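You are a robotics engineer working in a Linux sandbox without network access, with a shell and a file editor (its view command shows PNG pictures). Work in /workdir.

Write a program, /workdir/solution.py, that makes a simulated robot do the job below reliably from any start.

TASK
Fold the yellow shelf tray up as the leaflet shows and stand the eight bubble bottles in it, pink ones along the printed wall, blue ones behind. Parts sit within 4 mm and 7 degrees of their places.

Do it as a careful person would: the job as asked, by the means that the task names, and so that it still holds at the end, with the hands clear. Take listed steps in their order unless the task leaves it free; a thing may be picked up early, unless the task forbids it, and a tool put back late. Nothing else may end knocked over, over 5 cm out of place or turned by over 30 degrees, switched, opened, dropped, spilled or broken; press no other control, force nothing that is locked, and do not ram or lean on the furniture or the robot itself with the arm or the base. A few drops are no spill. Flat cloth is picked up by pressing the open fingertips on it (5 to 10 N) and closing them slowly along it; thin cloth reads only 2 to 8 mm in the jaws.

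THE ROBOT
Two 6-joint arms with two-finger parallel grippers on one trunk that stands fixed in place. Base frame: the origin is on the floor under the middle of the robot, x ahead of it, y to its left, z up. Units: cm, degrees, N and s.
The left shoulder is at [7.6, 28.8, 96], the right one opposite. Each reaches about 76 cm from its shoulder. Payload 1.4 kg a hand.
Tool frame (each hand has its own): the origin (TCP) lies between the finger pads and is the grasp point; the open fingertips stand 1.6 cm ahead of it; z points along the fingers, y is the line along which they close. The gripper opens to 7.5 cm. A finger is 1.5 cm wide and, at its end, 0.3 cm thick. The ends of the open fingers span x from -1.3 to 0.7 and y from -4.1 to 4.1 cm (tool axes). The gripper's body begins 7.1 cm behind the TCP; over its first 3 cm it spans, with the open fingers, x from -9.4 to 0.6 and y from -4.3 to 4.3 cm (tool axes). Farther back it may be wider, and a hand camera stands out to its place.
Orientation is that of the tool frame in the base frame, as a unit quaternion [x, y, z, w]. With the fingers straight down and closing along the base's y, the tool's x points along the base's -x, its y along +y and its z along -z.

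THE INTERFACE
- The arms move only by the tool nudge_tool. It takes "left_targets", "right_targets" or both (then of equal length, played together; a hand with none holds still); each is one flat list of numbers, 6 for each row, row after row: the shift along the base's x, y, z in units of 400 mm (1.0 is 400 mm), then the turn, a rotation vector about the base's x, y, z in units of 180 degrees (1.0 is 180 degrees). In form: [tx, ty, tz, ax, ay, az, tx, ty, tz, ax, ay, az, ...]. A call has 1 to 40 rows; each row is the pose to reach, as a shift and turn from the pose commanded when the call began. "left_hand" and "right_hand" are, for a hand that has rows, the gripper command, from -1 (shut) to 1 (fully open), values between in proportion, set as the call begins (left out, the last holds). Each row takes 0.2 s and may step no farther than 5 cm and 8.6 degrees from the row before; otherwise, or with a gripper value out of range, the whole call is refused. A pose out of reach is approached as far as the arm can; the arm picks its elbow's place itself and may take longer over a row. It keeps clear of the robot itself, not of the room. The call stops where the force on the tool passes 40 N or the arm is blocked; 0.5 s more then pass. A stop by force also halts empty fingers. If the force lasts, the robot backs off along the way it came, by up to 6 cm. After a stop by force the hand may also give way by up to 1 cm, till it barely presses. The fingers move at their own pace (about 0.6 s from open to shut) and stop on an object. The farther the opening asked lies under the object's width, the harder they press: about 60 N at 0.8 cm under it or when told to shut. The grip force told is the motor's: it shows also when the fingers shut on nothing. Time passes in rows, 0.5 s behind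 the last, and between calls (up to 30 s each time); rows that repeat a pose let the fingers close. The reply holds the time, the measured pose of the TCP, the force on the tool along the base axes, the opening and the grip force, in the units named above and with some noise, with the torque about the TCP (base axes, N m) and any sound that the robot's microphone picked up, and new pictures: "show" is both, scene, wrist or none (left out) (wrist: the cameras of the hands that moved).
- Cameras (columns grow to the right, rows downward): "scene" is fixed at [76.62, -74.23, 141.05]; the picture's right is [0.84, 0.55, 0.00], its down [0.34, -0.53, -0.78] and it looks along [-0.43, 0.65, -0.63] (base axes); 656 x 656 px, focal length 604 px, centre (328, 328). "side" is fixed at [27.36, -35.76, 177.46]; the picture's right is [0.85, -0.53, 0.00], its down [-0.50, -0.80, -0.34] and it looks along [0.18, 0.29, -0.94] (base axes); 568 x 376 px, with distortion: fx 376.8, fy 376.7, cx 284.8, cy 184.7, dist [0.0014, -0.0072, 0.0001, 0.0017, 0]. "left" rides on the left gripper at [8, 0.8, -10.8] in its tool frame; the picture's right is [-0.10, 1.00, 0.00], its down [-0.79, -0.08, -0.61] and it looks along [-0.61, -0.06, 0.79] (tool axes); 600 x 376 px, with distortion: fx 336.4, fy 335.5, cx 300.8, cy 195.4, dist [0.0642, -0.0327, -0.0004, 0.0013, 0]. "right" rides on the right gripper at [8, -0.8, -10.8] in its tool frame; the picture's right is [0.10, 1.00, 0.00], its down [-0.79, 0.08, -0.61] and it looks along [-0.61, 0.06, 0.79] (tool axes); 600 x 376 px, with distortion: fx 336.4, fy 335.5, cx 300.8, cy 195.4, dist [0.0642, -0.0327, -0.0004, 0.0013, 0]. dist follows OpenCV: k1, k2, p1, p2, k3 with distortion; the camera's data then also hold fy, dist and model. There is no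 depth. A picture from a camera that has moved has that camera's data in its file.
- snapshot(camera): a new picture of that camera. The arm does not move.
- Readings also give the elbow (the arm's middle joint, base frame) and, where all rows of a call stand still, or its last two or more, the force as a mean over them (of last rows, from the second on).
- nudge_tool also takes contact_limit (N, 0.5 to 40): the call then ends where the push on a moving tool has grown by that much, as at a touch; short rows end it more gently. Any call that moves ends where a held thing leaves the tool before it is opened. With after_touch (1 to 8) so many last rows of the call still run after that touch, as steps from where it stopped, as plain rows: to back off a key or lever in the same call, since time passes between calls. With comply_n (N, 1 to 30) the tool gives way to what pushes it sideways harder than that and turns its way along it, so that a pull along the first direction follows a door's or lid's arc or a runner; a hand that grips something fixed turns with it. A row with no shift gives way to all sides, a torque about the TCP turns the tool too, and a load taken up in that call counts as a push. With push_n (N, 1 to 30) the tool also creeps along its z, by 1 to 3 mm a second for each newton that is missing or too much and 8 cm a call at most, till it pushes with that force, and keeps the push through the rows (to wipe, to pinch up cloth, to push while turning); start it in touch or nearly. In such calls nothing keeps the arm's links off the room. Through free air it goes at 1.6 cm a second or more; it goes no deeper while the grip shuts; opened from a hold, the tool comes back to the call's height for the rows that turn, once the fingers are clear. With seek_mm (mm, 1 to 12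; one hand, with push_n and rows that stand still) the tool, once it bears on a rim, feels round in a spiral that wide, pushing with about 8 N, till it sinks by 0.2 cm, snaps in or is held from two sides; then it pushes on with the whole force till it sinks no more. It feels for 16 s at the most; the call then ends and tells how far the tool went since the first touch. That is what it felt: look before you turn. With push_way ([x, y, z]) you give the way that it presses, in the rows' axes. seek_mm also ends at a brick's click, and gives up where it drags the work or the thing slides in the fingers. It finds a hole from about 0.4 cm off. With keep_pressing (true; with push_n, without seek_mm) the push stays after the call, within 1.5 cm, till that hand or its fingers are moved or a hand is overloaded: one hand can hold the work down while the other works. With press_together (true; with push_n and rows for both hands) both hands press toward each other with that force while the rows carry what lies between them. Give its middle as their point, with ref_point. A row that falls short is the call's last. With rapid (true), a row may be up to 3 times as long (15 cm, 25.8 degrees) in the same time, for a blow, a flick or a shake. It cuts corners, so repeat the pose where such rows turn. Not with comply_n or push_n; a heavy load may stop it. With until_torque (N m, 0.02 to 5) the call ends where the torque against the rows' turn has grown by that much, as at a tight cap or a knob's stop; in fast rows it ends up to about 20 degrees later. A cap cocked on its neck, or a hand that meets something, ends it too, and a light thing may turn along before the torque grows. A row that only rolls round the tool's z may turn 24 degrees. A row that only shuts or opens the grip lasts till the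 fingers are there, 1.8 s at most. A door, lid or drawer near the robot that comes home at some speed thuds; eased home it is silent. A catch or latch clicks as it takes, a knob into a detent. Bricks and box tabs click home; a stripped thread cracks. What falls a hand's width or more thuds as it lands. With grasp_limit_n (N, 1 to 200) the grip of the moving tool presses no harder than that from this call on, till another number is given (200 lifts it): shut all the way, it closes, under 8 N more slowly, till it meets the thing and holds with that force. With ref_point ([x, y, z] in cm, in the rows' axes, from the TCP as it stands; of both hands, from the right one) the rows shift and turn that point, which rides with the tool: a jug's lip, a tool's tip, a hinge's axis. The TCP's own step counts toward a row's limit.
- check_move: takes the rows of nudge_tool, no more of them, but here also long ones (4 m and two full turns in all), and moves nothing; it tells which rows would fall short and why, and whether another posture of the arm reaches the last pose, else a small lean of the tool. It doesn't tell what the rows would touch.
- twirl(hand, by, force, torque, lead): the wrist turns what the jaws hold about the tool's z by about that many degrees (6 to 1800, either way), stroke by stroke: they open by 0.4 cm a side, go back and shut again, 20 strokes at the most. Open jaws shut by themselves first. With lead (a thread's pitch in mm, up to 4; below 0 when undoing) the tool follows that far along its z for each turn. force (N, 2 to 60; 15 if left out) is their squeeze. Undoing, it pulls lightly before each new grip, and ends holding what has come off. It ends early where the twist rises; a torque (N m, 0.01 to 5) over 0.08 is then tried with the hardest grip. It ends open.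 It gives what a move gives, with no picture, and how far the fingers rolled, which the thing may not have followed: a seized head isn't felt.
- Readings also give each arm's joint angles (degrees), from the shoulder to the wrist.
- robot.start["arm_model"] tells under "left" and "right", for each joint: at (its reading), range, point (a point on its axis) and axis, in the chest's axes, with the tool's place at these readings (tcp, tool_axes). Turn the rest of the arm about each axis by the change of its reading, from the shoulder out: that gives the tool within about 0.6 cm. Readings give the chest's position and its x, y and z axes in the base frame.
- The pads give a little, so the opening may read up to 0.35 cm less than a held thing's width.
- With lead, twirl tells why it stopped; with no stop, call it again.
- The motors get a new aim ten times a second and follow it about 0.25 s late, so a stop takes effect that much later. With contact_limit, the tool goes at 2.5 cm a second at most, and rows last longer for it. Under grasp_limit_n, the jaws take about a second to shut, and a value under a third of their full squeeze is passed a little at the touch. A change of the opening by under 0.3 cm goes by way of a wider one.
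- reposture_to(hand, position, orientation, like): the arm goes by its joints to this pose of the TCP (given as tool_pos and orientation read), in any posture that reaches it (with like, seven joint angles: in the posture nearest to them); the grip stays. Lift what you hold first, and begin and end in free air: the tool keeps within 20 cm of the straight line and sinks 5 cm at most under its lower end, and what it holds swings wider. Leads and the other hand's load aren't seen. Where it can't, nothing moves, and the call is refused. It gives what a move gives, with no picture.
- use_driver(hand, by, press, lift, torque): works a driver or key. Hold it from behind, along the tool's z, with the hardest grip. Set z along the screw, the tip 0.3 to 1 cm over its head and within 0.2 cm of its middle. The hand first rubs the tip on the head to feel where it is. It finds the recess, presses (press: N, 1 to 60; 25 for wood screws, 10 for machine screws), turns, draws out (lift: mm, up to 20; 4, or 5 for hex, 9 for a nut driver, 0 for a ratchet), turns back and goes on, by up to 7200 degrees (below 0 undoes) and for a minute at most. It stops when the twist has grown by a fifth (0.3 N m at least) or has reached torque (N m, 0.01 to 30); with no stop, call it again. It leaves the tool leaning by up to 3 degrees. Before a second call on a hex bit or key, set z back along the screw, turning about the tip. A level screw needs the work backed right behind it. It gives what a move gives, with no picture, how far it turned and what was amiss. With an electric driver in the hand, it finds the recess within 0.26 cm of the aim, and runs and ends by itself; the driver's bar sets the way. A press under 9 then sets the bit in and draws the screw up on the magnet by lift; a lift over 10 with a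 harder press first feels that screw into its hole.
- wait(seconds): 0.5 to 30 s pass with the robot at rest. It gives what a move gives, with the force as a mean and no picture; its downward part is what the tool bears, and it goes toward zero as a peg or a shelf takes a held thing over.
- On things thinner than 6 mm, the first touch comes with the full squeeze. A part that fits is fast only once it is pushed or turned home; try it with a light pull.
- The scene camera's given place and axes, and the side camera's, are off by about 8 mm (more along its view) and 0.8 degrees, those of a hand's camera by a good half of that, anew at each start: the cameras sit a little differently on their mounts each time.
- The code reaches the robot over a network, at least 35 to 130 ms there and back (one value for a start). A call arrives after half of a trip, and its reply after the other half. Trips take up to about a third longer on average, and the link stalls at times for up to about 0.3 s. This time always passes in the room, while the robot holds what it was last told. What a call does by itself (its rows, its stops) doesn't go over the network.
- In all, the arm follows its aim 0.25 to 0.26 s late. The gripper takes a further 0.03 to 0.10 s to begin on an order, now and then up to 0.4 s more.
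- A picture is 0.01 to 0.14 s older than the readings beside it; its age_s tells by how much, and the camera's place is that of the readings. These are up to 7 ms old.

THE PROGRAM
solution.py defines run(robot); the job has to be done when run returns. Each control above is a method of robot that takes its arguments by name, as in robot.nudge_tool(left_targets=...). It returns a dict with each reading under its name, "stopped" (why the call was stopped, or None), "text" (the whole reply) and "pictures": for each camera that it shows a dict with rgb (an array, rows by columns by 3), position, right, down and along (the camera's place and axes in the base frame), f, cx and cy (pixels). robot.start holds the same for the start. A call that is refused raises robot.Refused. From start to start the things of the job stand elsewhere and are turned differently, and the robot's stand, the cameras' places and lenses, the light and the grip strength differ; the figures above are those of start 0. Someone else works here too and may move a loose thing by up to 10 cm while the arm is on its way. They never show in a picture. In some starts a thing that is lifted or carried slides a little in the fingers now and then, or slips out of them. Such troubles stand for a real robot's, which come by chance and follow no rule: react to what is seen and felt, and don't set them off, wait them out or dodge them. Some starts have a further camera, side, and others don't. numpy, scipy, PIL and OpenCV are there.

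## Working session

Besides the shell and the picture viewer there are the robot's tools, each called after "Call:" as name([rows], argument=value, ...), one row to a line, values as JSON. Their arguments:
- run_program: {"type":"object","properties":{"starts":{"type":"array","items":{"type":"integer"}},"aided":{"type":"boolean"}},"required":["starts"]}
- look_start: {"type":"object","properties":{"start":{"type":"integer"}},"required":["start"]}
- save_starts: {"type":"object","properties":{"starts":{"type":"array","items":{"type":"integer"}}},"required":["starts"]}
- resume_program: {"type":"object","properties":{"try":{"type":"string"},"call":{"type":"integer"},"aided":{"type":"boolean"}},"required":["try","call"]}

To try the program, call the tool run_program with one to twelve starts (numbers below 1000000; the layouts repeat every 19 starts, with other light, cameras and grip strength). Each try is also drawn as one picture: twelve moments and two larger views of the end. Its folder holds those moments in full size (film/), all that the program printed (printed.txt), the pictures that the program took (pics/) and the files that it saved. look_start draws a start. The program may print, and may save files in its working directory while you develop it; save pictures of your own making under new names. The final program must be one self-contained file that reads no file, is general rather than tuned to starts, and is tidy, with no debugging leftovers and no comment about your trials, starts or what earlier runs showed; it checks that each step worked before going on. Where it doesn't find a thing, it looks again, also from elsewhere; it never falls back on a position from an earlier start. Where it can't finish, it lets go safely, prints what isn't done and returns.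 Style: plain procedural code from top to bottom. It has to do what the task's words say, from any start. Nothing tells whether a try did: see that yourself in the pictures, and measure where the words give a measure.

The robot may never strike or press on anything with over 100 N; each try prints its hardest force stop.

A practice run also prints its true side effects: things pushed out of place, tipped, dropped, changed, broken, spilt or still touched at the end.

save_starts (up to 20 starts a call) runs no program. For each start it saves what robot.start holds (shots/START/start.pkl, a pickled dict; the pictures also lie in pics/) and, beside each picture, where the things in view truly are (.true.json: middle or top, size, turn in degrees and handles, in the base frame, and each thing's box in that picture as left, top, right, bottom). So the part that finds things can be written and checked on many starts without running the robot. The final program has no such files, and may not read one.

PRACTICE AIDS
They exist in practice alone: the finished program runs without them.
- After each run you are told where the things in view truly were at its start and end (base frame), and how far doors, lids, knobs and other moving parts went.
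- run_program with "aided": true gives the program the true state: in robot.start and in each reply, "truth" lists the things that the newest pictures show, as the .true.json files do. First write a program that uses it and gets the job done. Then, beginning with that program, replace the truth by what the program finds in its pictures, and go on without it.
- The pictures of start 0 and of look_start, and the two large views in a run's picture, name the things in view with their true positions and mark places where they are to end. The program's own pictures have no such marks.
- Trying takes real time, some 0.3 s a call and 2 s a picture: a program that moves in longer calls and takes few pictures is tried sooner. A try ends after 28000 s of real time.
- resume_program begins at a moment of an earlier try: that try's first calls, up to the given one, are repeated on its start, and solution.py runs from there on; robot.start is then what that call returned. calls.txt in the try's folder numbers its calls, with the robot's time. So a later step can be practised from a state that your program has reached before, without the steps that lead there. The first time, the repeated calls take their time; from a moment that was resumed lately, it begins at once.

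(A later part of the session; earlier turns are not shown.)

```bash
cd /workdir; cat src/b_vision.py src/b_w_table.py src/d0_survey.py
```

```text
# ---------------------------------------------------------------- cameras

VIVID = 0.27


def camera_pose(picture):
    axes = np.column_stack([picture["right"], picture["down"], picture["along"]])
    return pose(picture["position"], Rotation.from_matrix(axes).as_matrix())


def project(picture, points):
    """Pixels of points given in the camera's frame."""
    depth = np.maximum(points[..., 2], 0.5)
    x, y = np.clip(points[..., 0] / depth, -9, 9), np.clip(points[..., 1] / depth, -9, 9)
    k1, k2, p1, p2, k3 = picture.get("dist", np.zeros(5))
    r = np.minimum(x * x + y * y, 1.4)
    gain = 1 + r * (k1 + r * (k2 + r * k3))
    u = picture["f"] * (x * gain + 2 * p1 * x * y + p2 * (r + 2 * x * x)) + picture["cx"]
    v = picture.get("fy", picture["f"]) * (y * gain + p1 * (r + 2 * y * y) + 2 * p2 * x * y)
    return np.stack([u, v + picture["cy"]], -1)


def sample(image, pixels, outside=np.nan):
    return ndimage.map_coordinates(image, [pixels[..., 1], pixels[..., 0]], order=1, cval=outside)


def make_view(picture):
    rgb = picture["rgb"].astype(np.float32)
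    red, green, blue = rgb[..., 0], rgb[..., 1], rgb[..., 2]
    view = dict(picture, light=rgb.max(2), pose=camera_pose(picture))
    view["shades"] = cv2.split(np.log(cv2.GaussianBlur(rgb, (0, 0), 0.8) + 15))
    around = cv2.morphologyEx(cv2.GaussianBlur(view["light"], (0, 0), 0.8), cv2.MORPH_CLOSE, np.ones((7, 7)))
    view["yellow"] = cv2.GaussianBlur(0.8 * np.minimum(red, 1.25 * green) - blue, (0, 0), 0.6) / (around + 10)
    view["card"] = (view["yellow"] > 0.27) & (green > 0.55 * red) & (green < 1.05 * red)
    for colour, strength in (("blue", blue - red), ("pink", np.minimum(red, 1.6 * blue) - green),
                             ("red", red - 0.5 * blue - np.maximum(green, blue))):
        view[colour] = cv2.GaussianBlur(strength / (view["light"] + 15), (0, 0), 0.7)
    view["bottle"] = (np.max([view[colour] for colour in ("blue", "pink", "red")], 0) > VIVID).astype(np.float32)
    return view


def hand_view(hand, reply):
    view = make_view(reply["pictures"][hand])
    view.update(hand=hand, read=reading(hand, reply), gap=reply[hand + "_finger_gap"],
                joints=np.array(reply[hand + "_joint angles"])[JOINTS], bias=S[hand]["bias"],
                other=(tool(OTHER[hand]), reply[OTHER[hand] + "_finger_gap"]))
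    if "mount" in S[hand]:
        view["covered"] = mask_hands(view)
    return view


def snap(hand):
    return hand_view(hand, call("nudge_tool", **{hand + "_targets": [0.0] * 6}, show="wrist"))


def hand_camera(view, offsets=None):
    hand = view["hand"]
    return corrected(hand, view["read"], view["joints"], offsets, view["bias"]) @ S[hand]["mount"]


FINGER = np.array([(0.7, 0, 1.7), (-0.8, 0, 1.7), (0.7, 0.4, 1.7), (0.7, 2.5, -5.1), (0.7, 0, -7.1), (0.7, 2.5, -7.1),
                   (-7, 0, -5.3), (-7, 2, -7.1)])
PALM = np.array([(x, y, z) for x in (-9.4, 0.7) for y in (-4.5, 4.5) for z in (-7.1, -12)])
STALK = np.array([(x, y, z) for x in (0, 10) for y in (-2.3, 2.3) for z in (-9, -14)])


def mask_hands(view):
    """The pixels that the robot's own hands cover."""
    mask, own = np.zeros(view["light"].shape, np.uint8), inverse(S[view["hand"]]["mount"])
    other, other_gap = view["other"]
    for frame, gap, parts in ((own, view["gap"], []), (inverse(hand_camera(view)) @ other, other_gap, [PALM, STALK])):
        for part in parts + [(FINGER + [0, gap / 2, 0]) * [1, side, 1] for side in (1, -1)]:
            points = apply(frame, part)
            if points[:, 2].max() > 3:
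                cv2.fillConvexPoly(mask, cv2.convexHull(project(view, points).astype(np.int32)), 1)
    mask[int(project(view, apply(own, [(0.8, -6, -6.6), (0.8, 6, -6.6)]))[:, 1].min()):] = 1
    return cv2.dilate(mask, np.ones((13, 13))).astype(np.float32)


def edge_normals(view, points, tangents, outward):
    """Pixels of edge points given in the camera's frame, with the edges' outward normals."""
    pixels = project(view, points)
    along = project(view, points + 0.02 * tangents) - pixels
    normals = unit(along[:, ::-1] * [1, -1] + 1e-9)
    side = ((project(view, points + 0.02 * outward) - pixels) * normals).sum(1)
    return pixels, normals * np.where(side < 0, -1, 1)[:, None]


def find_steps(image, pixels, normals, reach, least=-np.inf):
    """The steepest fall of the image along each normal, down to its least value: offset and height."""
    offsets = np.arange(-reach - 2, reach + 2.01, 0.5)
    profile = np.maximum(sample(image, pixels[:, None] + offsets[:, None] * normals[:, None]), least)
    fall = np.nan_to_num(profile[:, :-4] - profile[:, 4:])
    best = np.clip((fall * (1 - 0.3 * np.abs(offsets[2:-2]) / (reach + 1))).argmax(1), 1, fall.shape[1] - 2)
    before, peak, after = (fall[np.arange(len(best)), best + i] for i in (-1, 0, 1))
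    fine = np.clip(0.5 * (before - after) / np.minimum(before - 2 * peak + after, -1e-6), -1, 1)
    offset = offsets[best + 2] + 0.5 * fine
    return offset, np.where(np.abs(offset) <= reach, peak, 0)


FINGER_EDGES = (
    ((0.6, 0.33, 1.3), (0.61, 0.76, -1.12), np.linspace(0.1, 0.85, 8), (0, 1, 0)),
    ((0.61, 0.76, -1.12), (0.63, 2.4, -5.11), np.linspace(0.1, 0.7, 6), (0, 1, 0)),
    ((0.6, 0.0, 1.6), (0.6, 0.2, 1.6), np.linspace(0.4, 0.8, 4), (0.6, 0, 0.8)),
    ((-1.01, 0.0, 1.2), (-4.32, 0.18, -2.5), np.linspace(0.1, 0.9, 6), (0, -1, 0)),
)


def fit_mount(views):
    """The hand camera's pose in the tool's frame, from the outline of the open fingers."""
    nominal = inverse(views[0]["read"]) @ views[0]["pose"]
    points, tangents, outward = [], [], []
    for a, b, shares, normal in FINGER_EDGES:
        a, b = np.array(a), np.array(b)
        for mirror in ([1, 1, 1], [1, -1, 1]):
            points += list((a + shares[:, None] * (b - a) + [0, views[0]["gap"] / 2, 0]) * mirror)
            tangents += [(b - a) * mirror] * len(shares)
            outward += [np.array(normal) * mirror] * len(shares)
    points, tangents, outward = np.array(points), np.array(tangents), np.array(outward)
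    dark = -np.minimum(np.max([view["light"] for view in views], 0), 140)

    def mount(x):
        return pose(nominal[:3, 3] + x[:3], from_rotvec(x[3:]) @ nominal[:3, :3])

    x = np.zeros(6)
    for reach in (30, 18, 10, 5, 3):
        to_camera = inverse(mount(x))
        axes = to_camera[:3, :3].T
        pixels, normals = edge_normals(views[0], apply(to_camera, points), tangents @ axes, outward @ axes)
        offset, height = find_steps(dark, pixels, normals, reach)
        found = pixels + offset[:, None] * normals

        def misfit(x):
            error = ((project(views[0], apply(inverse(mount(x)), points)) - found) * normals).sum(1)
            return np.r_[error[height > 20], x[:3] / 2, x[3:] / (0.002 if reach > 5 else 0.015)]

        x = least_squares(misfit, x, loss="cauchy", f_scale=reach / 4).x
    return mount(x), (np.abs(offset[height > 20]) < 1).sum()


# ---------------------------------------------------------------- the tray's shape

CARD = 0.3
WALL_HINGE, WALL_EDGE = 5.44, 10.35
EAR_HINGE, EAR_EDGE = 10.2, 15.24
END_HINGE, TOP_HINGE, INNER_HINGE, INNER_EDGE = 10.52, 15.43, 16.11, 20.82


def make_panels():
    """Each panel's parent, hinge point, hinge axis and outline on the flat blank."""
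    panels = {"floor": (None, None, None, np.array([(1, 1), (-1, 1), (-1, -1), (1, -1)]) * (WALL_HINGE, END_HINGE))}
    for sx in (1, -1):
        outline = [(WALL_HINGE, -10.3), (WALL_EDGE, -10.3), (WALL_EDGE, 10.3), (WALL_HINGE, 10.3)]
        panels["wall", sx] = ("floor", (sx * WALL_HINGE, 0), (0, -sx, 0), np.array(outline) * (sx, 1))
        for sy in (1, -1):
            outline = [(5.65, EAR_HINGE), (10.15, EAR_HINGE), (9.98, 12.73), (8.55, EAR_EDGE), (6.0, EAR_EDGE), (5.65, 14.9)]
            panels["ear", sx, sy] = (("wall", sx), (0, sy * EAR_HINGE), (sy, 0, 0), np.array(outline) * (sx, sy))
    for sy in (1, -1):
        parent = "floor"
        for name, near, far, near_width, far_width in (
                ("outer", END_HINGE, TOP_HINGE, 5.45, 5.45), ("top", TOP_HINGE, INNER_HINGE, 5.2, 5.2),
                ("inner", INNER_HINGE, INNER_EDGE, 5.18, 4.89)):
            outline = [(-near_width, near), (near_width, near), (far_width, far), (-far_width, far)]
            panels[name, sy] = (parent, (0, sy * near), (sy, 0, 0), np.array(outline) * (1, sy))
            parent = (name, sy)
    return panels


def make_edge_points(panels):
    """Points along all panel edges and slot rims: panel, place, tangent, outward way, kind."""
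    outlines = [(name, panel[3], False) for name, panel in panels.items()]
    slot = np.array([(1.72, 9.65), (3.99, 9.65), (3.99, 10.1), (1.72, 10.1)])
    outlines += [("floor", slot * (sx, sy), True) for sx in (1, -1) for sy in (1, -1)]
    rows = []
    for name, outline, is_slot in outlines:
        for a, b in zip(outline, np.roll(outline, -1, 0)):
            tangent = unit(b - a)
            normal = np.array([tangent[1], -tangent[0]])
            normal *= np.sign(normal @ (a - outline.mean(0))) * (-1 if is_slot else 1)
            creased = (a[1] == b[1] and abs(a[1]) not in (EAR_EDGE, INNER_EDGE)) or abs(a[0]) == abs(b[0]) == WALL_HINGE
            kind = SLOT if is_slot else CREASE if creased else CUT
            count = int(np.linalg.norm(b - a) / 0.5 + 0.5)
            for share in (np.arange(count) + 1) / (count + 1):
                point = a + share * (b - a)
                on_tab = name[0] == "inner" and abs(point[1]) > INNER_EDGE - 0.01 and 1.6 < abs(point[0]) < 4.1
                if not on_tab:
                    rows.append([list(panels).index(name), *point, CARD / 2, *tangent, 0, *normal, 0, kind])
    rows = np.array(rows)
    return rows[:, 0].astype(int), rows[:, 1:4], rows[:, 4:7], rows[:, 7:10], rows[:, 10]


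CUT, CREASE, SLOT = range(3)
PANELS = make_panels()
FOLDS = list(PANELS)[1:]
EDGE_PANEL, EDGE_POINT, EDGE_TANGENT, EDGE_OUTWARD, EDGE_KIND = make_edge_points(PANELS)


def panel_frames(angles):
    """For each panel, the map from the flat blank to the tray folded by these angles."""
    frames = {"floor": np.eye(4)}
    for name in FOLDS:
        parent, point, axis, _ = PANELS[name]
        point, swing = np.array([*point, CARD / 2]), turn(axis, angles[name])
        frames[name] = frames[parent] @ pose(point - swing @ point, swing)
    return frames


def outlines(angles):
    frames = panel_frames(angles)
    return [apply(frames[name], np.c_[panel[3], np.full(len(panel[3]), CARD / 2)]) for name, panel in PANELS.items()]


def borne_by(names):
    """Which edge points move when one of these creases folds."""
    moving = set(names)
    for name in FOLDS:
        if PANELS[name][0] in moving:
            moving.add(name)
    return np.array([name in moving for name in PANELS])[EDGE_PANEL]


def tray_frame(place):
    return pose((place[0], place[1], TABLE_Z), rot_z(place[2]))


def panel_maps(to_camera, angles):
    return to_camera @ np.array(list(panel_frames(angles).values()))


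def carry(maps, vectors, shift=1):
    return np.einsum("nij,nj->ni", maps[:, :3, :3], vectors) + shift * maps[:, :3, 3]


def card_depth(maps, points):
    """Depth of the nearest panel on the camera's ray through each point."""
    nearest = np.full(len(points), np.inf)
    for frame, (_, _, _, outline) in zip(maps, PANELS.values()):
        eye, rays = inverse(frame)[:3, 3], points @ frame[:3, :3]
        share = (CARD / 2 - eye[2]) / (rays[:, 2] + 1e-9)
        hits = (eye[:2] + share[:, None] * rays[:, :2])[:, None] - outline
        sides = np.roll(outline, -1, 0) - outline
        turns = hits[..., 0] * sides[:, 1] - hits[..., 1] * sides[:, 0]
        inside = ((turns > 0).all(1) | (turns < 0).all(1)) & (share > 0)
        nearest = np.where(inside, np.minimum(nearest, share * points[:, 2]), nearest)
    return nearest


def match_edges(view, to_camera, angles, reach, chosen=slice(None)):
    """Pair the rims of the panels' faces with the picture's; also tells how many should show."""
    maps = panel_maps(to_camera, angles)
    panel, kind, flat = EDGE_PANEL[chosen], EDGE_KIND[chosen], EDGE_POINT[chosen]
    facing = -(unit(carry(maps[panel], flat)) * maps[panel, :3, 2]).sum(1)
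    printed = (panel == list(PANELS).index(("wall", -1))) & (facing < 0.1)
    flat = flat + np.where(printed, 1, np.sign(facing))[:, None] * UP * CARD / 2
    points, outward = carry(maps[panel], flat), carry(maps[panel], EDGE_OUTWARD[chosen], 0)
    away = np.where(printed[:, None], -maps[panel, :3, 2], outward)
    pixels, normals = edge_normals(view, points, carry(maps[panel], EDGE_TANGENT[chosen], 0), away)
    pixel = points[:, 2] / view["f"]
    step = np.c_[normals, np.zeros(len(normals))] * (0.2 + 3 * pixel[:, None])
    outline = np.isinf(card_depth(maps, points + np.where(printed[:, None], -step, step)))
    cut_shows = (kind == CUT) & (-(unit(points) * outward).sum(1) * CARD > 1.5 * pixel)
    expected = (outline | cut_shows | ((kind == SLOT) & (reach <= 10))) & (np.abs(facing) > 0.1)
    expected = np.where(printed, cut_shows & ~outline, expected & ((kind != CREASE) | (facing < 0)))
    expected &= (card_depth(maps, points) > points[:, 2] - 0.5) & (points[:, 2] > 3)
    offset, height = find_steps(view["yellow"], pixels, normals, reach, np.where(printed, 0.25, -1)[:, None])
    found = pixels + offset[:, None] * normals
    expected &= (sample(view["covered"], pixels, 1) < 0.5) & (sample(view["bottle"], pixels - 2 * normals, 1) < 0.5)
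    good = expected & (height > np.where(printed, 0.05, 0.08)) & (sample(view["covered"], found, 1) < 0.5)
    good &= (sample(view["bottle"], found + 2 * normals, 1) < 0.5)
    good &= sample(view["yellow"], found - 2 * normals, 0) > 0.3
    return (panel[good], flat[good], found[good], normals[good]), expected.sum()


def edge_misfit(view, to_camera, angles, matches):
    panel, flat, found, normals = matches
    return ((project(view, carry(panel_maps(to_camera, angles)[panel], flat)) - found) * normals).sum(1)


def top_view(view, z, xs, ys):
    """The card mask as seen on a level plane: 1 card, -1 something else, 0 unseen or dark."""
    grid = np.stack([*np.meshgrid(xs, ys), np.full((len(ys), len(xs)), z)], -1)
    points = apply(inverse(hand_camera(view)), grid)
    image = np.where(view["card"], 1.0, np.where(view["light"] > 70, -1.0, 0.0))
    return (sample(image, project(view, points), 0) * (points[..., 2] > 3)).astype(np.float32)


def search_tray(views):
    """Rough place of the tray as it is folded now, and the share of it that the views show."""
    cell, half = 0.5, 48
    xs, ys = np.arange(-10, 100, cell), np.arange(-65, 65, cell)
    shapes, best = outlines(S["angles"]), (-np.inf, None)
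    level = TABLE_Z + np.concatenate(shapes)[:, 2].mean()
    votes = np.clip(sum(top_view(view, level, xs, ys) for view in views), -0.5, 1)
    for yaw in np.arange(-90, 90, 1.5):
        stencil = np.zeros((2 * half + 1,) * 2, np.float32)
        for shape in shapes:
            cv2.fillPoly(stencil, [np.round(((shape @ rot_z(yaw).T)[:, :2] / cell + half) * 16).astype(np.int32)], 1, shift=4)
< truncated lines 299-327 >
... np.diag(np.repeat([0.08, 0.003], 3) ** 2) @ lever.T
    return {"view": view, "camera": inverse(tray) @ shifted(camera, x, tray[:3, 3]),
            "weight": np.linalg.inv(np.linalg.cholesky(spread)), "agreeing": (np.abs(fit.fun[:-6]) < 1.5).sum()}


def calibrate(sightings):
    """Fit both arms' joint errors and the blank's place to sightings of it; gives the misfit that is left."""
    def misfit(x):
        offsets, tray = dict(zip(HANDS, x[3:].reshape(2, -1))), tray_frame(x)
        out = [(offsets[hand] - USUAL_OFFSETS) / OFFSET_SPREAD for hand in HANDS]
        for sighting in sightings:
            view = sighting["view"]
            error = hand_camera(view, offsets[view["hand"]]) @ inverse(tray @ sighting["camera"])
            out.append(sighting["weight"] @ np.r_[apply(error, tray[:3, 3]) - tray[:3, 3], rotvec(error[:3, :3])])
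        return np.concatenate(out)

    fit = least_squares(misfit, np.r_[S["place"], S["left"]["offsets"], S["right"]["offsets"]], loss="soft_l1", f_scale=2)
    S["place"] = fit.x[:3]
    S["left"]["offsets"], S["right"]["offsets"] = fit.x[3:].reshape(2, -1)
    return np.sqrt(np.mean(fit.fun[len(fit.x) - 3:] ** 2))


def soften(errors):
    """Errors reshaped so that, once squared, the large ones count for little."""
    return np.sign(errors) * np.sqrt(np.log1p(errors ** 2))


def fit_tray(views, cameras, reaches, chosen=slice(None)):
    """Refine the tray's place and folds; gives the cameras as corrected and the share of edges that agree."""
    prior = np.r_[S["place"], [S["angles"][name] for name in FOLDS], np.zeros(6 * len(views))]
    slack = [2.0 if S["angles"][name] else 0.0 for name in FOLDS]
    spread = np.r_[3, 3, 10, slack, [0.2, 0.2, 0.3, 0.02, 0.02, 0.01] * len(views)]

    def unpack(x):
        tray, nudges = tray_frame(x), x[3 + len(FOLDS):].reshape(-1, 6)
        moved = [shifted(camera, nudge, tray[:3, 3]) for camera, nudge in zip(cameras, nudges)]
        return moved, [inverse(camera) @ tray for camera in moved], dict(zip(FOLDS, x[3:]))

    def errors(x):
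        _, frames, angles = unpack(x)
        return np.concatenate([edge_misfit(view, frame, angles, match)
                               for view, frame, (match, _) in zip(views, frames, matches)])

    def misfit(z):
        return np.r_[0.5 * soften(errors(prior + z * spread) / scale), z]

    z = np.zeros(len(prior))
    for reach in reaches:
        _, frames, angles = unpack(prior + z * spread)
        matches = [match_edges(view, frame, angles, reach, chosen) for view, frame in zip(views, frames)]
        scale = max(0.7, reach / 4)
        z = least_squares(misfit, z, max_nfev=6).x
    x = prior + z * spread
    moved, _, S["angles"] = unpack(x)
    S["place"] = x[:3]
    return moved, (np.abs(errors(x)) < 1.5).sum() / max(40, sum(count for _, count in matches))


def best_guess(views, cameras, guesses):
    """Of some sets of crease angles, the one that the pictures bear out best."""
    chosen = borne_by(guesses[0])

    def score(guess):
        angles, total = {**S["angles"], **guess}, 0
        for view, camera in zip(views, cameras):
            frame = inverse(camera) @ tray_frame(S["place"])
            matches, count = match_edges(view, frame, angles, 7, chosen)
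            total += np.exp(-edge_misfit(view, frame, angles, matches) ** 2 / 30).sum() - 0.4 * count
        return total

    return max(guesses, key=score)


def span(name, low, high):
    return [{name: angle + 0.01} for angle in np.arange(low, high, 2.5)]


def track(views, guesses=None):
    """Update the tray's place and folds; creases that may have moved far are picked from guesses."""
    cameras = [hand_camera(view) for view in views]
    if guesses:
        moved, _ = fit_tray(views, cameras, (24, 14, 8, 4), ~borne_by(guesses[0]))
        S["angles"].update(best_guess(views, moved, guesses))
    return fit_tray(views, cameras, (14, 8, 4, 3) if guesses else (24, 14, 8, 4, 3))[1]


def look(*hands, guesses=None):
    return track([snap(hand) for hand in hands], guesses)


# ---------------------------------------------------------------- the table and the bottles on it

CELL = 0.5
GRID = np.stack(np.meshgrid(np.arange(6, 80, CELL), np.arange(-72, 72, CELL), [TABLE_Z], indexing="ij"), -1)[:, :, 0]
BODY_RADIUS, CAP_RADIUS, BOTTLE_HEIGHT = 2.1, 1.45, 11.8
CAP_COLOUR = {"blue": "red", "pink": "yellow"}


def seen_at(view, image, points, outside=0.0):
    """An image's values where points of the base frame fall in it."""
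    points = apply(inverse(hand_camera(view)), points)
    pixels = project(view, points)
    return np.where((points[..., 2] > 3) & (sample(view["covered"], pixels, 1) < 0.5), sample(image, pixels, outside), outside)


def outside_box(points, place, depth, width):
    """How far points lie outside a rectangle that reaches so far from the middle of a tray at place."""
    return (np.abs(apply(inverse(tray_frame(place)), points)[..., :2]) - (depth, width)).max(-1)


def off_blank(points):
    return np.minimum(outside_box(points, S["place"], WALL_EDGE, EAR_EDGE),
                      outside_box(points, S["place"], WALL_HINGE, INNER_EDGE))


def map_table(views, bottles):
    """For each grid point, the distance to the table's edge or to a thing that is not part of the job."""
    votes, outside = np.zeros(GRID.shape[:2]), off_blank(GRID)
    for hand in HANDS:
        tints = []
        for view in (view for view in views if view["hand"] == hand):
            red, green, blue = np.moveaxis(np.log(cv2.GaussianBlur(view["rgb"].astype(np.float32), (0, 0), 1.5) + 2), -1, 0)
            hidden = cv2.dilate(view["bottle"], np.ones((7, 7))) > 0
            tints.append([seen_at(view, np.where(hidden, np.nan, tint), GRID, np.nan)
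                          for tint in (red - blue, 2 * green - red - blue)])
        tints = np.moveaxis(tints, 1, -1)
        around = tints[:, (outside > 1.5) & (outside < 7)].reshape(-1, 2)
        stray = np.linalg.norm(tints - np.nanmedian(around, 0), axis=-1)
        votes += (stray < 0.09).sum(0) - 0.7 * (stray >= 0.09).sum(0)
    free = (votes > 0) | (outside < 0.8)
    for bottle in bottles:
        free |= np.linalg.norm(GRID - bottle["at"], axis=-1) < BODY_RADIUS + 1.5
    free[:int(np.median(ndimage.binary_opening(free, iterations=6)[:, np.abs(GRID[0, :, 1]) < 45].argmax(0)))] = False
    labels, _ = ndimage.label(~free)
    free |= np.bincount(labels.ravel())[labels] < 20 / CELL ** 2
    labels, _ = ndimage.label(ndimage.binary_opening(free, iterations=3))
    return ndimage.distance_transform_edt(labels == labels.flat[outside.argmin()]) * CELL


def clearance(points):
    cells = (np.asarray(points)[..., :2] - GRID[0, 0, :2]) / CELL
    return sample(S["clearance"], cells[..., ::-1], 0)


def bottle_votes(view, colour, points):
    """How well a bottle standing at each point agrees with a picture, from -1 to 1."""
    shares = []
    for name, heights in ((colour, (0.8, 2.5, 4.5, 6.5)), (CAP_COLOUR[colour], (10.5, 11.6))):
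        image = np.where(cv2.dilate(view[name], np.ones((3, 3))) > VIVID, 1.0, view["bottle"] - 1)
        shares.append(np.mean([seen_at(view, image, points + height * UP) for height in heights], 0))
    return 0.2 * np.sum(shares, 0) + 0.6 * np.min(shares, 0)


def bottle_outline(frame):
    """Points of the outline of a bottle posed in a camera's frame: places, tangents, outward ways, on the cap."""
    eye, rows = inverse(frame)[:3, 3], []
    facing = np.degrees(np.arctan2(eye[1], eye[0]))
    for radius, heights in ((BODY_RADIUS, np.linspace(1, 6, 8)), (CAP_RADIUS, (10.1, 10.7, 11.3))):
        grazing = np.degrees(np.arccos(min(1.0, radius / np.hypot(*eye[:2]))))
        for way in (rot_z(facing + side * grazing)[:, 0] for side in (1, -1)):
            rows += [[*(radius * way + height * UP), *UP, *way] for height in heights]
    for radius, height, side in ((2.0, 0.3, -1), (CAP_RADIUS, 9.62, -1), (CAP_RADIUS - 0.03, BOTTLE_HEIGHT - 0.03, 1)):
        for way in (-side * rot_z(facing + angle)[:, 0] for angle in np.linspace(-55, 55, 7)):
            rows.append([*(radius * way + height * UP), *np.cross(UP, way), *(way + side * UP)])
    rows = np.array(rows)
    return rows[:, :3], rows[:, 3:6], rows[:, 6:], rows[:, 2] > 9


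def match_bottle(view, frame, colour, reach):
    """Pair the outline of a bottle posed in the camera's frame with the picture's."""
    points, tangents, outward, on_cap = bottle_outline(frame)
    pixels, normals = edge_normals(view, apply(frame, points), tangents @ frame[:3, :3].T, outward @ frame[:3, :3].T)
    offsets = np.arange(-reach, reach + 0.01, 0.5)

    def along(image, shift):
        return np.nan_to_num(sample(image, pixels[:, None] + (offsets + shift)[..., None] * normals[:, None]))

    def tint(shift):
        return np.where(on_cap[:, None], along(view[CAP_COLOUR[colour]], shift), along(view[colour], shift))

    step = np.linalg.norm([along(channel, -1) - along(channel, 1) for channel in view["shades"]], axis=0)
    vivid = np.maximum(tint(-3), tint(-0.5 * view["f"] / apply(frame, points)[:, 2:])) > 0.2
    score = (np.minimum(step, 0.3) + 0.2 * step) * np.clip(10 * (np.minimum(tint(-3), 0.3) - tint(3)), 0, 1) * vivid
    best = (score * (1 - 0.5 * np.abs(offsets) / (reach + 1))).argmax(1)
    found = pixels + offsets[best, None] * normals
    good = (score[np.arange(len(best)), best] > 0.08) & (sample(view["covered"], found + 2 * normals, 1) < 0.5)
    return points[good], found[good], normals[good]


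def fit_bottle(views, cameras, colour, frame, spread, reaches=(16, 10, 6, 4)):
    """Refine a bottle's pose, each shift and turn within its spread; also gives how many edge points agree."""
    def posed(z):
        return shifted(frame, z * spread, apply(frame, (0, 0, BOTTLE_HEIGHT - 1)))

    def errors(z):
        return np.concatenate([((project(view, apply(inverse(camera) @ posed(z), points)) - found) * normals).sum(1)
                               for view, camera, (points, found, normals) in zip(views, cameras, matches)])

    z = np.zeros(6)
    for reach in reaches:
        matches = [match_bottle(view, inverse(camera) @ posed(z), colour, reach) for view, camera in zip(views, cameras)]
        z = least_squares(lambda z: np.r_[soften(errors(z) / max(1.5, reach / 3)), z], z, max_nfev=8).x
    return posed(z), (np.abs(errors(z)) < 2.5).sum()


def find_bottles(views, colour, count=4, allowed=True):
    """The upright bottles of a colour that the pictures show, the surest first."""
    votes = ndimage.gaussian_filter(sum(bottle_votes(view, colour, GRID) for view in views), 1.5) * allowed
    bottles = []
    while len(bottles) < count and votes.max() > 0.3:
        point = GRID.reshape(-1, 3)[votes.argmax()]
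        showing = [view for view in views if bottle_votes(view, colour, point[None])[0] > 0]
        cameras = [hand_camera(view) for view in showing]
        frame, agreeing = fit_bottle(showing, cameras, colour, pose(point), np.array([2, 2, 0.1, 0, 0, 0]))
        if agreeing >= 14 and all(np.linalg.norm(frame[:2, 3] - bottle["at"][:2]) > 3 for bottle in bottles):
            bottles.append({"colour": colour, "at": np.array([*frame[:2, 3], TABLE_Z]), 'dbg': (votes.max(), agreeing, len(showing))})
        votes[np.linalg.norm(GRID - point, axis=-1) < 4] = 0
    return bottles


# ---------------------------------------------------------------- survey

def azimuth(hand, point):
    dx, dy = np.asarray(point)[:2] - S[hand]["points"][0, :2]
    return np.degrees(np.arctan2(dy, dx))


def overview(hand):
    """Pictures of the hand's half of the table."""
    views = []
    for x, y, heading in ((24, 34, 0), (35, 44, -55), (31, 10, -10), (36, 18, 70)):
        go(hand, pose((x, y * SIDE[hand], 98), lean(heading * SIDE[hand], 0)), step=4.5, swing=8, hold=1, gap=7.5)
        views.append(snap(hand))
    go(hand, rest_pose(hand), step=4.5, swing=8)
    return views


def sight_blank(hand):
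    """Close views of the flat blank, each with the camera's pose in the tray's frame."""
    side, sightings, correction = SIDE[hand], [], None
    heading = azimuth(hand, S["place"]) - S["place"][2]
    for ahead, height, tilt, roll in ((-2, 17, 8, 0), (1, 10, 15, -45 * side), (-1, 9, 22, 30 * side), (2, 15, 15, -15 * side)):
        for back in range(20):
            goal = at(rot_z(heading) @ [ahead - back, 0, height + min(0.5 * back, 4)], lean(heading, tilt, roll=roll))
            if room(hand, goal) > 4 and solve(hand, goal)[0][2] > 42:
                break
        go(hand, goal, step=4.5, swing=8, hold=1)
        view = snap(hand)
        camera = hand_camera(view)
        if correction is None:
            correction = tray() @ inverse(tray_frame(search_tray([view])[0]))
        sightings.append(sight(view, correction @ camera))
    go(hand, rest_pose(hand), step=4.5, swing=8)
    return sightings


def survey():
    """Find the blank, the bottles and the free part of the table, and learn the arms' errors on the way."""
    play({hand: through(hand, [rest_pose(hand)], 4.5, 8) for hand in HANDS}, dict.fromkeys(HANDS, 7.5))
    views = {hand: overview(hand) for hand in HANDS}
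    for hand in HANDS:
        S[hand]["mount"], count = fit_mount(views[hand])
    views = [dict(view, covered=mask_hands(view)) for hand in HANDS for view in views[hand]]
    S["place"], score = search_tray(views)
    if score < 0.4:
        raise Trouble("the blank is not in sight")
    close = sight_blank("left") + sight_blank("right")
    calibrate([sighting for sighting in close if sighting["agreeing"] > 70])
    sightings = [sighting for sighting in close + [sight(view, hand_camera(view)) for view in views] if sighting["agreeing"] > 70]
    misfit = calibrate(sightings)
    print('rms', misfit, len(sightings), S["place"], S['left']['offsets'], S['right']['offsets'])
    if misfit > 2 or len(sightings) < 8:
        raise Trouble("the pictures of the blank do not agree")
    views += [sighting["view"] for sighting in close]
    S["bottles"] = find_bottles(views, "blue") + find_bottles(views, "pink")
    S["clearance"] = map_table(views, S["bottles"])
    return views


def find_tray():
    """Look for the tray all over the table."""
    let_go()
    S["place"], score = search_tray(overview("left") + overview("right"))
    if score < 0.4:
        raise Trouble("the tray is not in sight")


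def inspect(hand, guesses=None, sx=1):
    """Look at the tray from above the hand's own end, and search for it if it is not there."""
    for _ in range(3):
        stand_by(hand, sx)
        if "holder" in S:
            feel_tray()
        angles = dict(S["angles"])
        if look(hand, guesses=guesses) > 0.35:
            if "holder" in S:
                note_grasp()
            return
        S["angles"], held = angles, "holder" in S
        find_tray()
        if held:
            break
    raise Trouble("the tray does not look as it should")
```

```bash
cd /workdir; cat src/d_fold.py src/e_ends.py
```

```text
# ---------------------------------------------------------------- long walls

WALL_HEIGHT = WALL_EDGE - WALL_HINGE


def on_wall(sx, y, angle, height=WALL_HEIGHT):
    angle = np.radians(angle)
    return np.array([sx * (WALL_HINGE + height * np.cos(angle)), y, CARD / 2 + height * np.sin(angle)])


def astride(hand, sx, roll):
    """Jaws across a long wall, leaning to the hand's own side and rolled outward."""
    return rot_y(roll * sx) @ lean(-90 * SIDE[hand], 35)


def fingertip(hand, sx, gap):
    """The tip of the finger on the side sx of a hand astride a long wall."""
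    return TIP + [0, sx * SIDE[hand] * gap / 2, 0]


def touch_wall_edge(hand, sx, y, roll):
    axes, outer = astride(hand, sx, roll), fingertip(hand, sx, 7.2)
    travel(hand, at((sx * 11, y, 0.8), axes, outer), level=2.5, gap=7.2, hold=1, grasp_limit_n=200)
    for z in (0.25, 0.0, -0.25):
        push(hand, (sx * 11, y, z), axes, outer, (0, 0, -3), hold=2)
        if S["reply"][hand + "_force"][2] > 8:
            break
    for force in (5, 7):
        push(hand, where(hand, outer) - [sx * 0.7, 0, 0], axes, outer, (-sx * force, 0, -2))
        note('touch', hand, tip=outer)
        if sx * where(hand, outer)[0] < WALL_EDGE + 0.25:
            break


def prise_wall(hand, sx, y):
    """One finger pins the floor while the other lifts the wall's edge, to give the crease a first set."""
    touch_wall_edge(hand, sx, y, 5)
    inner, force = fingertip(hand, -sx, 7.2), (-sx * 10, 0, -19)
    push(hand, [*where(hand, inner)[:2], 0.2], astride(hand, sx, 2), inner, (-sx * 7, 0, -13), swing=1)
    for roll in (1, 0, -3, -6, -9, -12, -15, -18, -21, -24, -26):
        inner = fingertip(hand, -sx, jaw_gap(hand))
        press(hand, astride(hand, sx, roll), inner, force, swing=1.2, gap=0, grasp_limit_n=11, hold=1 if roll > -6 else 5)
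        if jaw_gap(hand) < 5:
            break
    else:
        wait(5)
        note(roll, hand)
        press(hand, astride(hand, sx, -12), inner, (-sx * 5, 0, -15), swing=2)
    press(hand, astride(hand, sx, -5), inner, (0, 0, -5), swing=3, gap=7.5)
    rise(hand, 1, hold=1)
    note('rest', hand, True)


def sweep_wall(hand, sx, y):
    """Carry the edge of a wall that stands clear of the table up its arc."""
    touch_wall_edge(hand, sx, y, 10)
    outer, angle = fingertip(hand, sx, 7.2), 20
    for _ in range(16):
        place = [on_wall(sx, y, min(angle + 20, 85))[0], y, min(on_wall(sx, y, angle + 14)[2] - 1.4, 3.0)]
        axes = astride(hand, sx, min(10, (90 - angle) / 4))
        push(hand, place, axes, outer, (-sx * min(7, 9 - angle / 14), 0, 3 - angle / 30), step=0.3, hold=3)
        reach = sx * where(hand, outer)[0] - WALL_HINGE - 1.5 * sx * axes[0, 2] - 0.1
        angle = max(angle + 3, np.degrees(np.arccos(np.clip(reach / WALL_HEIGHT, -1, 1))))
        note(round(angle), hand)
        if angle > 76:
            break
    wait(3)
    push(hand, on_wall(sx, y, 90, 2.2) - [sx * 1.6, 0, 0], astride(hand, sx, 0), force=(-sx * 2, 0, -1))
    note('back', hand)


def pinch_wall(hand, sx, y, angle):
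    push(hand, on_wall(sx, y, angle, 2.0), astride(hand, sx, 90 - angle), force=(0, 0, -2), step=0.3,
         gap=0, grasp_limit_n=70, hold=6)
    note('pinch', hand, tip=TIP)
    if not 0.08 < jaw_gap(hand) < 0.8:
        raise Trouble("the wall is not in the jaws")
    S["angles"]["wall", sx] = wall_in_hand(hand, sx)
    S["holder"], S[hand]["holds"] = (hand, sx), True
    note_grasp()


def wall_in_hand(hand, sx):
    """Take the tray's place from the wall in the jaws; gives the wall's angle."""
    held = inverse(tray()) @ tool(hand)
    normal, point = held[:3, 1] * np.sign(held[0, 1]), apply(held, TIP)
    yaw = np.degrees(np.arctan2(normal[1], normal[0]))
    foot = point + rot_z(yaw) @ [(point[2] - CARD / 2) * normal[2] / np.hypot(*normal[:2]), 0, 0]
    middle = foot - rot_z(yaw) @ [sx * WALL_HINGE, foot[1], 0]
    S["place"] = np.array([*apply(tray(), middle)[:2], S["place"][2] + yaw])
    return 90 + sx * np.degrees(np.arcsin(normal[2]))


def about_hinge(sx, degrees):
    """The motion that folds a long wall further by some degrees."""
    point, swing = np.array([sx * WALL_HINGE, 0, CARD / 2]), rot_y(-sx * degrees)
    return tray() @ pose(point - swing @ point, swing) @ inverse(tray())


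def bear(hand, goal, force, **options):
    """Go to a pose while leaning with a force given in the tray's axes."""
    go(hand, goal, bias=bias_for(hand, goal, tray()[:3, :3] @ np.array(force, float)), **options)


def holder_axes(hand, sx):
    """How the other hand leans while it holds the floor for a hand that raises a wall."""
    choices = [lean(0, tilt + 8 * sx, 25 * SIDE[hand]) for tilt in (7, 12, 17, 22, 27)]
    return max(choices, key=lambda axes: min(15, *(room(OTHER[hand], at((0, 0, z), axes)) for z in (0, 9))))


def hold_floor(hand, axes, force):
    travel(hand, at((0, 0, 1.4), axes), gap=0, grasp_limit_n=200)
    push(hand, (0, 0, CARD), axes, force=(0, 0, -9))
    press(hand, axes, TIP, force)


def lift_wall(hand, sx):
    """Bring a wall that still lies low upright and into the jaws, while the other hand holds the floor."""
    name, y, place, axes = ("wall", sx), 5.5 * SIDE[hand], S["place"], holder_axes(hand, sx)
    hold_floor(OTHER[hand], axes, (3 * sx, 0, -12))
    for _ in range(8):
        travel(hand, at((sx * 8, y, 6), astride(hand, sx, 5)), level=18 if where(hand)[2] > 15 else 6, gap=7.2, hold=1)
        if look(hand, guesses=span(name, 0, 45)) < 0.35 or np.linalg.norm((S["place"] - place)[:2]) > 2.5:
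            raise Trouble("the tray has moved")
        if S["angles"][name] > 15:
            break
        prise_wall(hand, sx, y)
    press(OTHER[hand], axes, TIP, (3 * sx, 0, -17))
    sweep_wall(hand, sx, y)
    pinch_wall(hand, sx, y, 90)
    travel(OTHER[hand], at((0, -12 * SIDE[hand], 14), lean(0, 15, 25 * SIDE[hand])))


def raise_wall(hand, sx):
    """Raise a long wall, bring the tray to where the arm has room, and bend the wall on until it stays upright."""
    name = ("wall", sx)
    inspect(hand, span(name, 0, 110), sx)
    if S["angles"][name] < 45:
        lift_wall(hand, sx)
    else:
        take_wall(hand, sx, 5.5)
    move_tray(S["bending place"])
    for angle in (105, 120, 132, 140, 147):
        set_tray(angle, 7, step=0.4)
        note(angle, hand)
    wait(8)
    drop_wall()
    S["angles"].update({("ear", sx, sy): -8.0 for sy in (1, -1)})
    S["angles"]["wall", -sx] = min(S["angles"]["wall", -sx], 73.0)
    inspect(hand, span(name, 0, 110), sx)
    if S["angles"][name] < 78:
        raise Trouble("a long wall did not stay up")


def free_margin(place, points):
    """How far the table stays free round some points of a tray at a place, up to what is needed."""
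    return min(3.0, clearance(apply(tray_frame(place), np.c_[points, np.zeros(len(points))])).min())


def roomiest(y, yaw, points):
    """The place for the tray, within the arms' best reach, that leaves these points the most free table."""
    places = [np.array([x, y, yaw], float) for x in range(36, 45)]
    return max(places, key=lambda place: free_margin(place, points) - 0.1 * abs(place[0] - 41))


def plan_walls():
    """Choose the hand that raises the walls, the wall to begin with, and where to do the rest."""
    plans = []
    for hand in HANDS:
        for sx in (-1, 1):
            side, y = SIDE[hand], 5.5 * SIDE[hand]
            poses = [at((sx * 8, y, 8), astride(hand, sx, 5)),
                     at((sx * 11, y, 0), astride(hand, sx, 10), fingertip(hand, sx, 7.2)),
                     at((sx * 4.5, y, 0.2), astride(hand, sx, -21), fingertip(hand, -sx, 6))]
            holding = at((0, 0, 0), holder_axes(hand, sx))
            spare = min(room(OTHER[hand], holding), *(room(hand, goal) for goal in poses))
            flat = [(-sx * x, sy * y) for x, y in ((11.5, 5.5), (10.2, 12.7), (8.5, 15.2), (5, 21), (-5, 21), (-5.5, 15)) for sy in (1, -1)]
            place = roomiest(-4 * side, 17 * side, flat)
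            margins = [free_margin(stop, flat) for stop in np.linspace(S["place"], place, 5)]
            score = min(spare, 18) / 3 + 2 * free_margin(S["place"], [(sx * 11.5, y)]) + margins[-1] + 2 * np.mean(margins)
            score -= 20 * (not allowed(hand, *poses)) + abs(place[2] - S["place"][2]) / 40
            print(hand, sx, round(spare), place, np.round(margins,1), round(score,1))
            plans.append((score, hand, sx, place))
    _, hand, sx, S["bending place"] = max(plans, key=lambda plan: plan[0])
    S["work"] = roomiest(0, 0, [(sx * x, sy * y) for x, y in ((9, 14), (7, 24)) for sx in (1, -1) for sy in (1, -1)])
    return hand, sx


# ---------------------------------------------------------------- holding the tray by a long wall

def take_wall(hand, sx, out=4.0):
    y, angle = out * SIDE[hand], S["angles"]["wall", sx]
    axes = astride(hand, sx, 90 - angle)
    travel(hand, at(on_wall(sx, y, angle, 6.5), axes), gap=4.5, grasp_limit_n=200)
    push(hand, on_wall(sx, y, angle, 2.0), axes, step=1.0)
    pinch_wall(hand, sx, y, angle)


def note_grasp():
    """Remember how the holding hand sits on its wall, as if that stood upright."""
    hand, sx = S["holder"]
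    S["grasp"] = inverse(tray()) @ about_hinge(sx, 90 - S["angles"]["wall", sx]) @ tool(hand)


def holding_pose():
    sx = S["holder"][1]
    return about_hinge(sx, S["angles"]["wall", sx] - 90) @ tray() @ S["grasp"]


def set_tray(angle, force=8, step=1.2):
    """Press the tray on the table at its place, with the wall in the hand at an angle."""
    hand, sx = S["holder"]
    S["angles"]["wall", sx] = angle
    bear(hand, holding_pose(), (0, 0, -force), step=step, swing=3, hold=1)


def move_tray(place):
    set_tray(88, 3)
    S["place"] = np.array(place, float)
    set_tray(88, 3)


def feel_tray():
    """Let the tray's place follow the hand that holds it."""
    now, meant = tool(S["holder"][0]), holding_pose()
    yaw = np.degrees(rotvec(now[:3, :3] @ meant[:3, :3].T)[2])
    middle = apply(now, TIP) + rot_z(yaw) @ (tray()[:3, 3] - apply(meant, TIP))
    S["place"] = np.array([*middle[:2], S["place"][2] + yaw])


def drop_wall():
    set_tray(87, 2, step=0.6)
    feel_tray()
    hand, _ = S.pop("holder")
    S[hand]["holds"] = False
    go(hand, aim(hand), gap=3.5, hold=2)
    rise(hand, 7)


# ---------------------------------------------------------------- ears

def on_ear(sx, sy, angle):
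    """Where the fingertip stands to hold an ear at an angle, and the way it pushes."""
    frame = panel_frames({**S["angles"], ("ear", sx, sy): angle})["ear", sx, sy]
    way = unit(frame[:3, 2] * [1, 1, 0])
    touch = apply(frame, (sx * (WALL_HINGE + 4.0), sy * (EAR_HINGE + 3.2), 0))
    middle = touch - way * (1.4 * abs(way[0]) + 0.8 * abs(way[1]))
    return np.array([middle[0], middle[1] - sy * 0.4, touch[2] - 2.4]), way


def bend_ear(hand, sx, goal):
    sy, axes, point = SIDE[hand], lean(0, 15 + 5 * sx, -15 * SIDE[hand]), np.array([0.05, 0, 1.6])
    angles = np.arange(-30, 181, 5)
    places = np.array([on_ear(sx, sy, angle)[0] for angle in angles])
    travel(hand, at(places[0], axes, point), level=9, gap=0, grasp_limit_n=200)
    S["angles"]["ear", sx, sy] = 45.0
    go(hand, *[at(place, axes, point) for place in places[2:26:2]], step=1.0)
    target = 100
    for _ in range(9):
        feel_tray()
        angle = angles[np.linalg.norm(places[:, :2] - where(hand, point)[:2], axis=1).argmin()]
        note(angle, hand)
        if angle >= goal:
            break
        target = min(target + 18, goal + 50, angle + 50)
        place, way = on_ear(sx, sy, min(target, goal + 5))
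        push(hand, place, axes, point, way * (2 + max(0, target - goal) / 12), step=0.5)
    wait(7)
    note('held', hand)
    go(hand, *[at(on_ear(sx, sy, angle)[0], axes, point) for angle in (120, 100, 70)], step=0.8, hold=1)
    rise(hand, 6)
    note('rest', hand, True)


def fold_ear(hand, sx):
    """Push an ear in at the hand's own end, while the other hand holds its wall."""
    name = ("ear", sx, SIDE[hand])
    inspect(hand, span(name, -15, 150) if S["angles"][name] > 15 else None, sx)
    take_wall(OTHER[hand], sx)
    move_tray(S["work"])
    set_tray(86)
    inspect(hand, sx=sx)
    for goal in (142 - 3 * sx, 150, 155):
        if S["angles"][name] < 80:
            bend_ear(hand, sx, goal)
            inspect(hand, span(name, -15, 150), sx)
    drop_wall()
    if S["angles"][name] < 75:
        raise Trouble("an ear did not stay in")


# ---------------------------------------------------------------- end walls

def tipped(sy, degrees, lift):
    """The holding hand's pose with the tray tipped about its end sy."""
    held, swing = inverse(tray()) @ holding_pose(), rot_x(-sy * degrees)
    point = apply(held, TIP)
    height = lift + (swing @ (point - [0, sy * END_HINGE, 0]))[2]
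    return at((point[0], point[1] - sy * degrees / 25, height), swing @ held[:3, :3])


def end_angles(sy, outer, top, inner):
    return {("outer", sy): outer, ("top", sy): top, ("inner", sy): inner}


def end_guesses(sy):
    """An end flap lying low, rolled over more or less and sprung back, or standing in its slots."""
    low = [end_angles(sy, outer, 1.5, 1.5) for outer in np.arange(1, 60, 3)]
    sprung = [end_angles(sy, outer, top, inner) for outer in range(42, 64, 4)
              for top in range(8, 66, 7) for inner in range(top, 66, 7)]
    return [*low, *sprung, end_angles(sy, 89.5, 84, 95)] if S["rolled"][sy] else low


def crease_end(hand):
    """Tip the tray so that the table bends the end flap up far enough for the fingers."""
    sy, holder = SIDE[hand], OTHER[hand]
    take_wall(holder, -1)
    move_tray(S["work"] - [0, 3 * sy, -10 * sy])
    travel(hand, rest_pose(hand))
    go(holder, tipped(sy, 0, 1.0))
    go(holder, *[tipped(sy, angle, 0.7) for angle in (20, 35, 45, 58)], step=1.2, swing=4, hold=1)
    wait(7)
    go(holder, *[tipped(sy, angle, 1.0) for angle in (45, 30, 15, 0)], step=1.5, swing=5, hold=1)
    move_tray(S["work"])
    drop_wall()
    inspect(hand, end_guesses(sy))
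    if S["angles"]["outer", sy] < 17:
        raise Trouble("an end flap still lies flat")


# Outer wall, top and inner wall angles; jaw gap, outward lean of the hand, force.
ROLL_STAGES = ((40, 6, 6, 0, 15, 2), (55, 12, 12, 0, 15, 2), (72, 20, 20, 1.5, 20, 3), (84, 30, 30, 3, 20, 3),
               (86, 38, 38, 4.5, 20, 4), (86, 46, 46, 4.5, 20, 5), (88, 54, 54, 4.3, 20, 6), (88, 62, 62, 3.8, 15, 6),
               (90, 70, 70, 3.2, 8, 4))


def jaw_tip(hand, gap):
    """The tip of the outer finger of a hand astride its own end wall; of the inner one for a negative gap."""
    return TIP + [0, SIDE[hand] * gap / 2, 0]


def roll_end(hand):
    """Lead the end flap over the ears with one finger while the other comes down outside the wall."""
    sy, axes = SIDE[hand], lean(0, 10, -15 * SIDE[hand])
    travel(hand, at((-2, sy * 22, 1.2), axes), gap=0, grasp_limit_n=200)
    S["rolled"][sy] = True
    for y, z in ((19.8, 1.5), (18.7, 3.3)):
        push(hand, (-2, sy * y, z), axes, force=(0, -sy * 2, 1))
    for outer, top, inner, gap, side, force in ROLL_STAGES:
        feel_tray()
        folds = end_angles(sy, outer, max(top, S["angles"]["top", sy]), max(inner, S["angles"]["inner", sy]))
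        flap = panel_frames({**S["angles"], **folds})["inner", sy]
        push(hand, apply(flap, (-2, sy * (INNER_HINGE + 3), -0.15)), lean(0, 10, -side * sy),
             jaw_tip(hand, -gap), force * flap[:3, 2], step=0.5, gap=gap, hold=2)
    full(hand, 'roll')


def retake_end(hand):
    """Push a flap that was rolled and has sprung back upright, and close the other finger over it."""
    sy = SIDE[hand]
    travel(hand, at((-2, sy * 16, 2.8), lean(0, 10, -25 * sy), jaw_tip(hand, 7)), gap=7, grasp_limit_n=200)
    for y, z, gap, side in ((13, 2.8, 7, 25), (11.8, 3.4, 7, 25), (10.7, 3.6, 7, 25), (10.7, 3.6, 5.6, 20),
                            (10.7, 3.4, 4.4, 12), (10.7, 2.6, 3.4, 4)):
        push(hand, (-2, sy * y, z), lean(0, 10, -side * sy), jaw_tip(hand, gap), (0, -sy * 4, 0), gap=gap, hold=2)


def pinch_end(hand):
    """Squeeze the end wall near its foot, then ease the grip and draw it down until the tabs click; gives its middle."""
    sy, axes, middle = SIDE[hand], lean(0, 10), None
    feel_tray()
    for y, z, gap in ((9.3, 2.4, 3.2), (9.2, 1.3, 3.2), (9.7, 1.3, 2.2)):
        push(hand, (-2, sy * y, z), axes, gap=gap, hold=3)
    for squeeze in (15, 22, 10, 30, 15):
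        push(hand, (-2, sy * 10.2, 1.5), axes, gap=0, hold=7)
        thickness = jaw_gap(hand)
        full(hand, 'pinch')
        if thickness < 1.1:
            middle = where(hand)
            push(hand, middle, axes, force=(0, 0, -26), gap=0, grasp_limit_n=squeeze, hold=6)
            full(hand, squeeze)
        push(hand, (-2, sy * 10.2, 1.7 if thickness < 1.1 else 1.1), axes, gap=thickness + 0.35, hold=3, grasp_limit_n=200)
        if S["clicks"] >= 2:
            break
    go(hand, aim(hand), gap=2.5, hold=3)
    rise(hand, 6, step=1.5)
    if middle is None:
        raise Trouble("an inner wall did not come upright")
    return middle


def press_rim(hand, middle):
    """Press the rim of the end wall down with shut fingers."""
    sy, axes = SIDE[hand], lean(0, 10)
    for inward in (0.2, 0.0, 0.4):
        above = at((0, middle[1] - sy * inward, 6.3), axes)
        go(hand, above, gap=0, hold=4)
        settle(hand, above)
        spot = apply(inverse(tray()) @ aim(hand), TIP) * [1, 1, 0]
        for force in (6, 14, 22):
            push(hand, spot + 5.3 * UP, axes, force=(0, 0, -force), hold=3)
            if where(hand)[2] < 4.6:
                break
        full(hand, force)
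        on_rim = where(hand)[2] > 4.6
        go(hand, above, step=0.6)
        if on_rim and S["clicks"] >= 2:
            return
    raise Trouble("the tabs of an end wall did not click")


def close_end(hand):
    sy = SIDE[hand]
    inspect(hand, end_guesses(sy))
    if S["angles"]["outer", sy] < 17:
        crease_end(hand)
    take_wall(OTHER[hand], -1, 6.5)
    move_tray(S["work"] - [0, 2 * sy, 0])
    set_tray(89, force=10)
    inspect(hand)
    if S["angles"]["outer", sy] < 80:
        S["clicks"] = 0
        (roll_end if S["angles"]["top", sy] + S["angles"]["inner", sy] < 85 else retake_end)(hand)
    else:
        travel(hand, at((-2, sy * 10, 6.5), lean(0, 10)), gap=4.5)
        push(hand, (-2, sy * 10, 2.4), lean(0, 10), step=1.0)
    press_rim(hand, pinch_end(hand))
    S["angles"].update(end_angles(sy, 89.5, 89, 90))
    inspect(hand)
    drop_wall()
```

```bash
cd /workdir; sed -n 296,332p src/b_vision.py; ls start0/pics; ls runs | tail -5; df -h /workdir | tail -1
```

```text
        stencil = np.zeros((2 * half + 1,) * 2, np.float32)
        for shape in shapes:
            cv2.fillPoly(stencil, [np.round(((shape @ rot_z(yaw).T)[:, :2] / cell + half) * 16).astype(np.int32)], 1, shift=4)
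        rim = cv2.dilate(stencil, np.ones((7, 7))) - stencil
        scores = cv2.matchTemplate(votes, stencil - 0.7 * rim, cv2.TM_CCORR) / stencil.sum()
        _, score, _, (column, row) = cv2.minMaxLoc(scores)
        if score > best[0]:
            best = (score, np.array([xs[column + half], ys[row + half], yaw]))
    return best[1], best[0]


def shifted(camera, x, about):
    """The camera turned by x[3:] about a point and moved by x[:3]."""
    swing = from_rotvec(x[3:6])
    return pose(about - swing @ about + x[:3], swing) @ camera


def sight(view, camera):
    """Correct a camera's pose on the flat blank; gives it in the tray's frame, with a weight for its errors."""
    tray, flat, x = tray_frame(S["place"]), dict.fromkeys(FOLDS, 0.0), np.zeros(6)

    def misfit(x):
        to_camera = inverse(shifted(camera, x, tray[:3, 3])) @ tray
        return np.r_[edge_misfit(view, to_camera, flat, matches), x[:3] * reach / 8, x[3:] * reach * 4]

    for reach in (25, 15, 8, 4, 3):
        matches = match_edges(view, inverse(shifted(camera, x, tray[:3, 3])) @ tray, flat, reach)[0]
        fit = least_squares(misfit, x, loss="cauchy", f_scale=reach / 4)
        x = fit.x
    lever = np.eye(6)
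    lever[:3, 3:] = np.cross(np.eye(3), tray[:3, 3] - camera[:3, 3]).T
    spread = 3 * np.linalg.inv(fit.jac.T @ fit.jac) + lever @ np.diag(np.repeat([0.08, 0.003], 3) ** 2) @ lever.T
    return {"view": view, "camera": inverse(tray) @ shifted(camera, x, tray[:3, 3]),
            "weight": np.linalg.inv(np.linalg.cholesky(spread)), "agreeing": (np.abs(fit.fun[:-6]) < 1.5).sum()}


def calibrate(sightings):
000_left.json
000_left.png
000_right.json
000_right.png
000_scene.json
000_scene.png
000_side.json
000_side.png
122_start0
122_start1
122_start2
122_start3
123_start2
/dev/vda        252G  5.1G   77G   7% /
```

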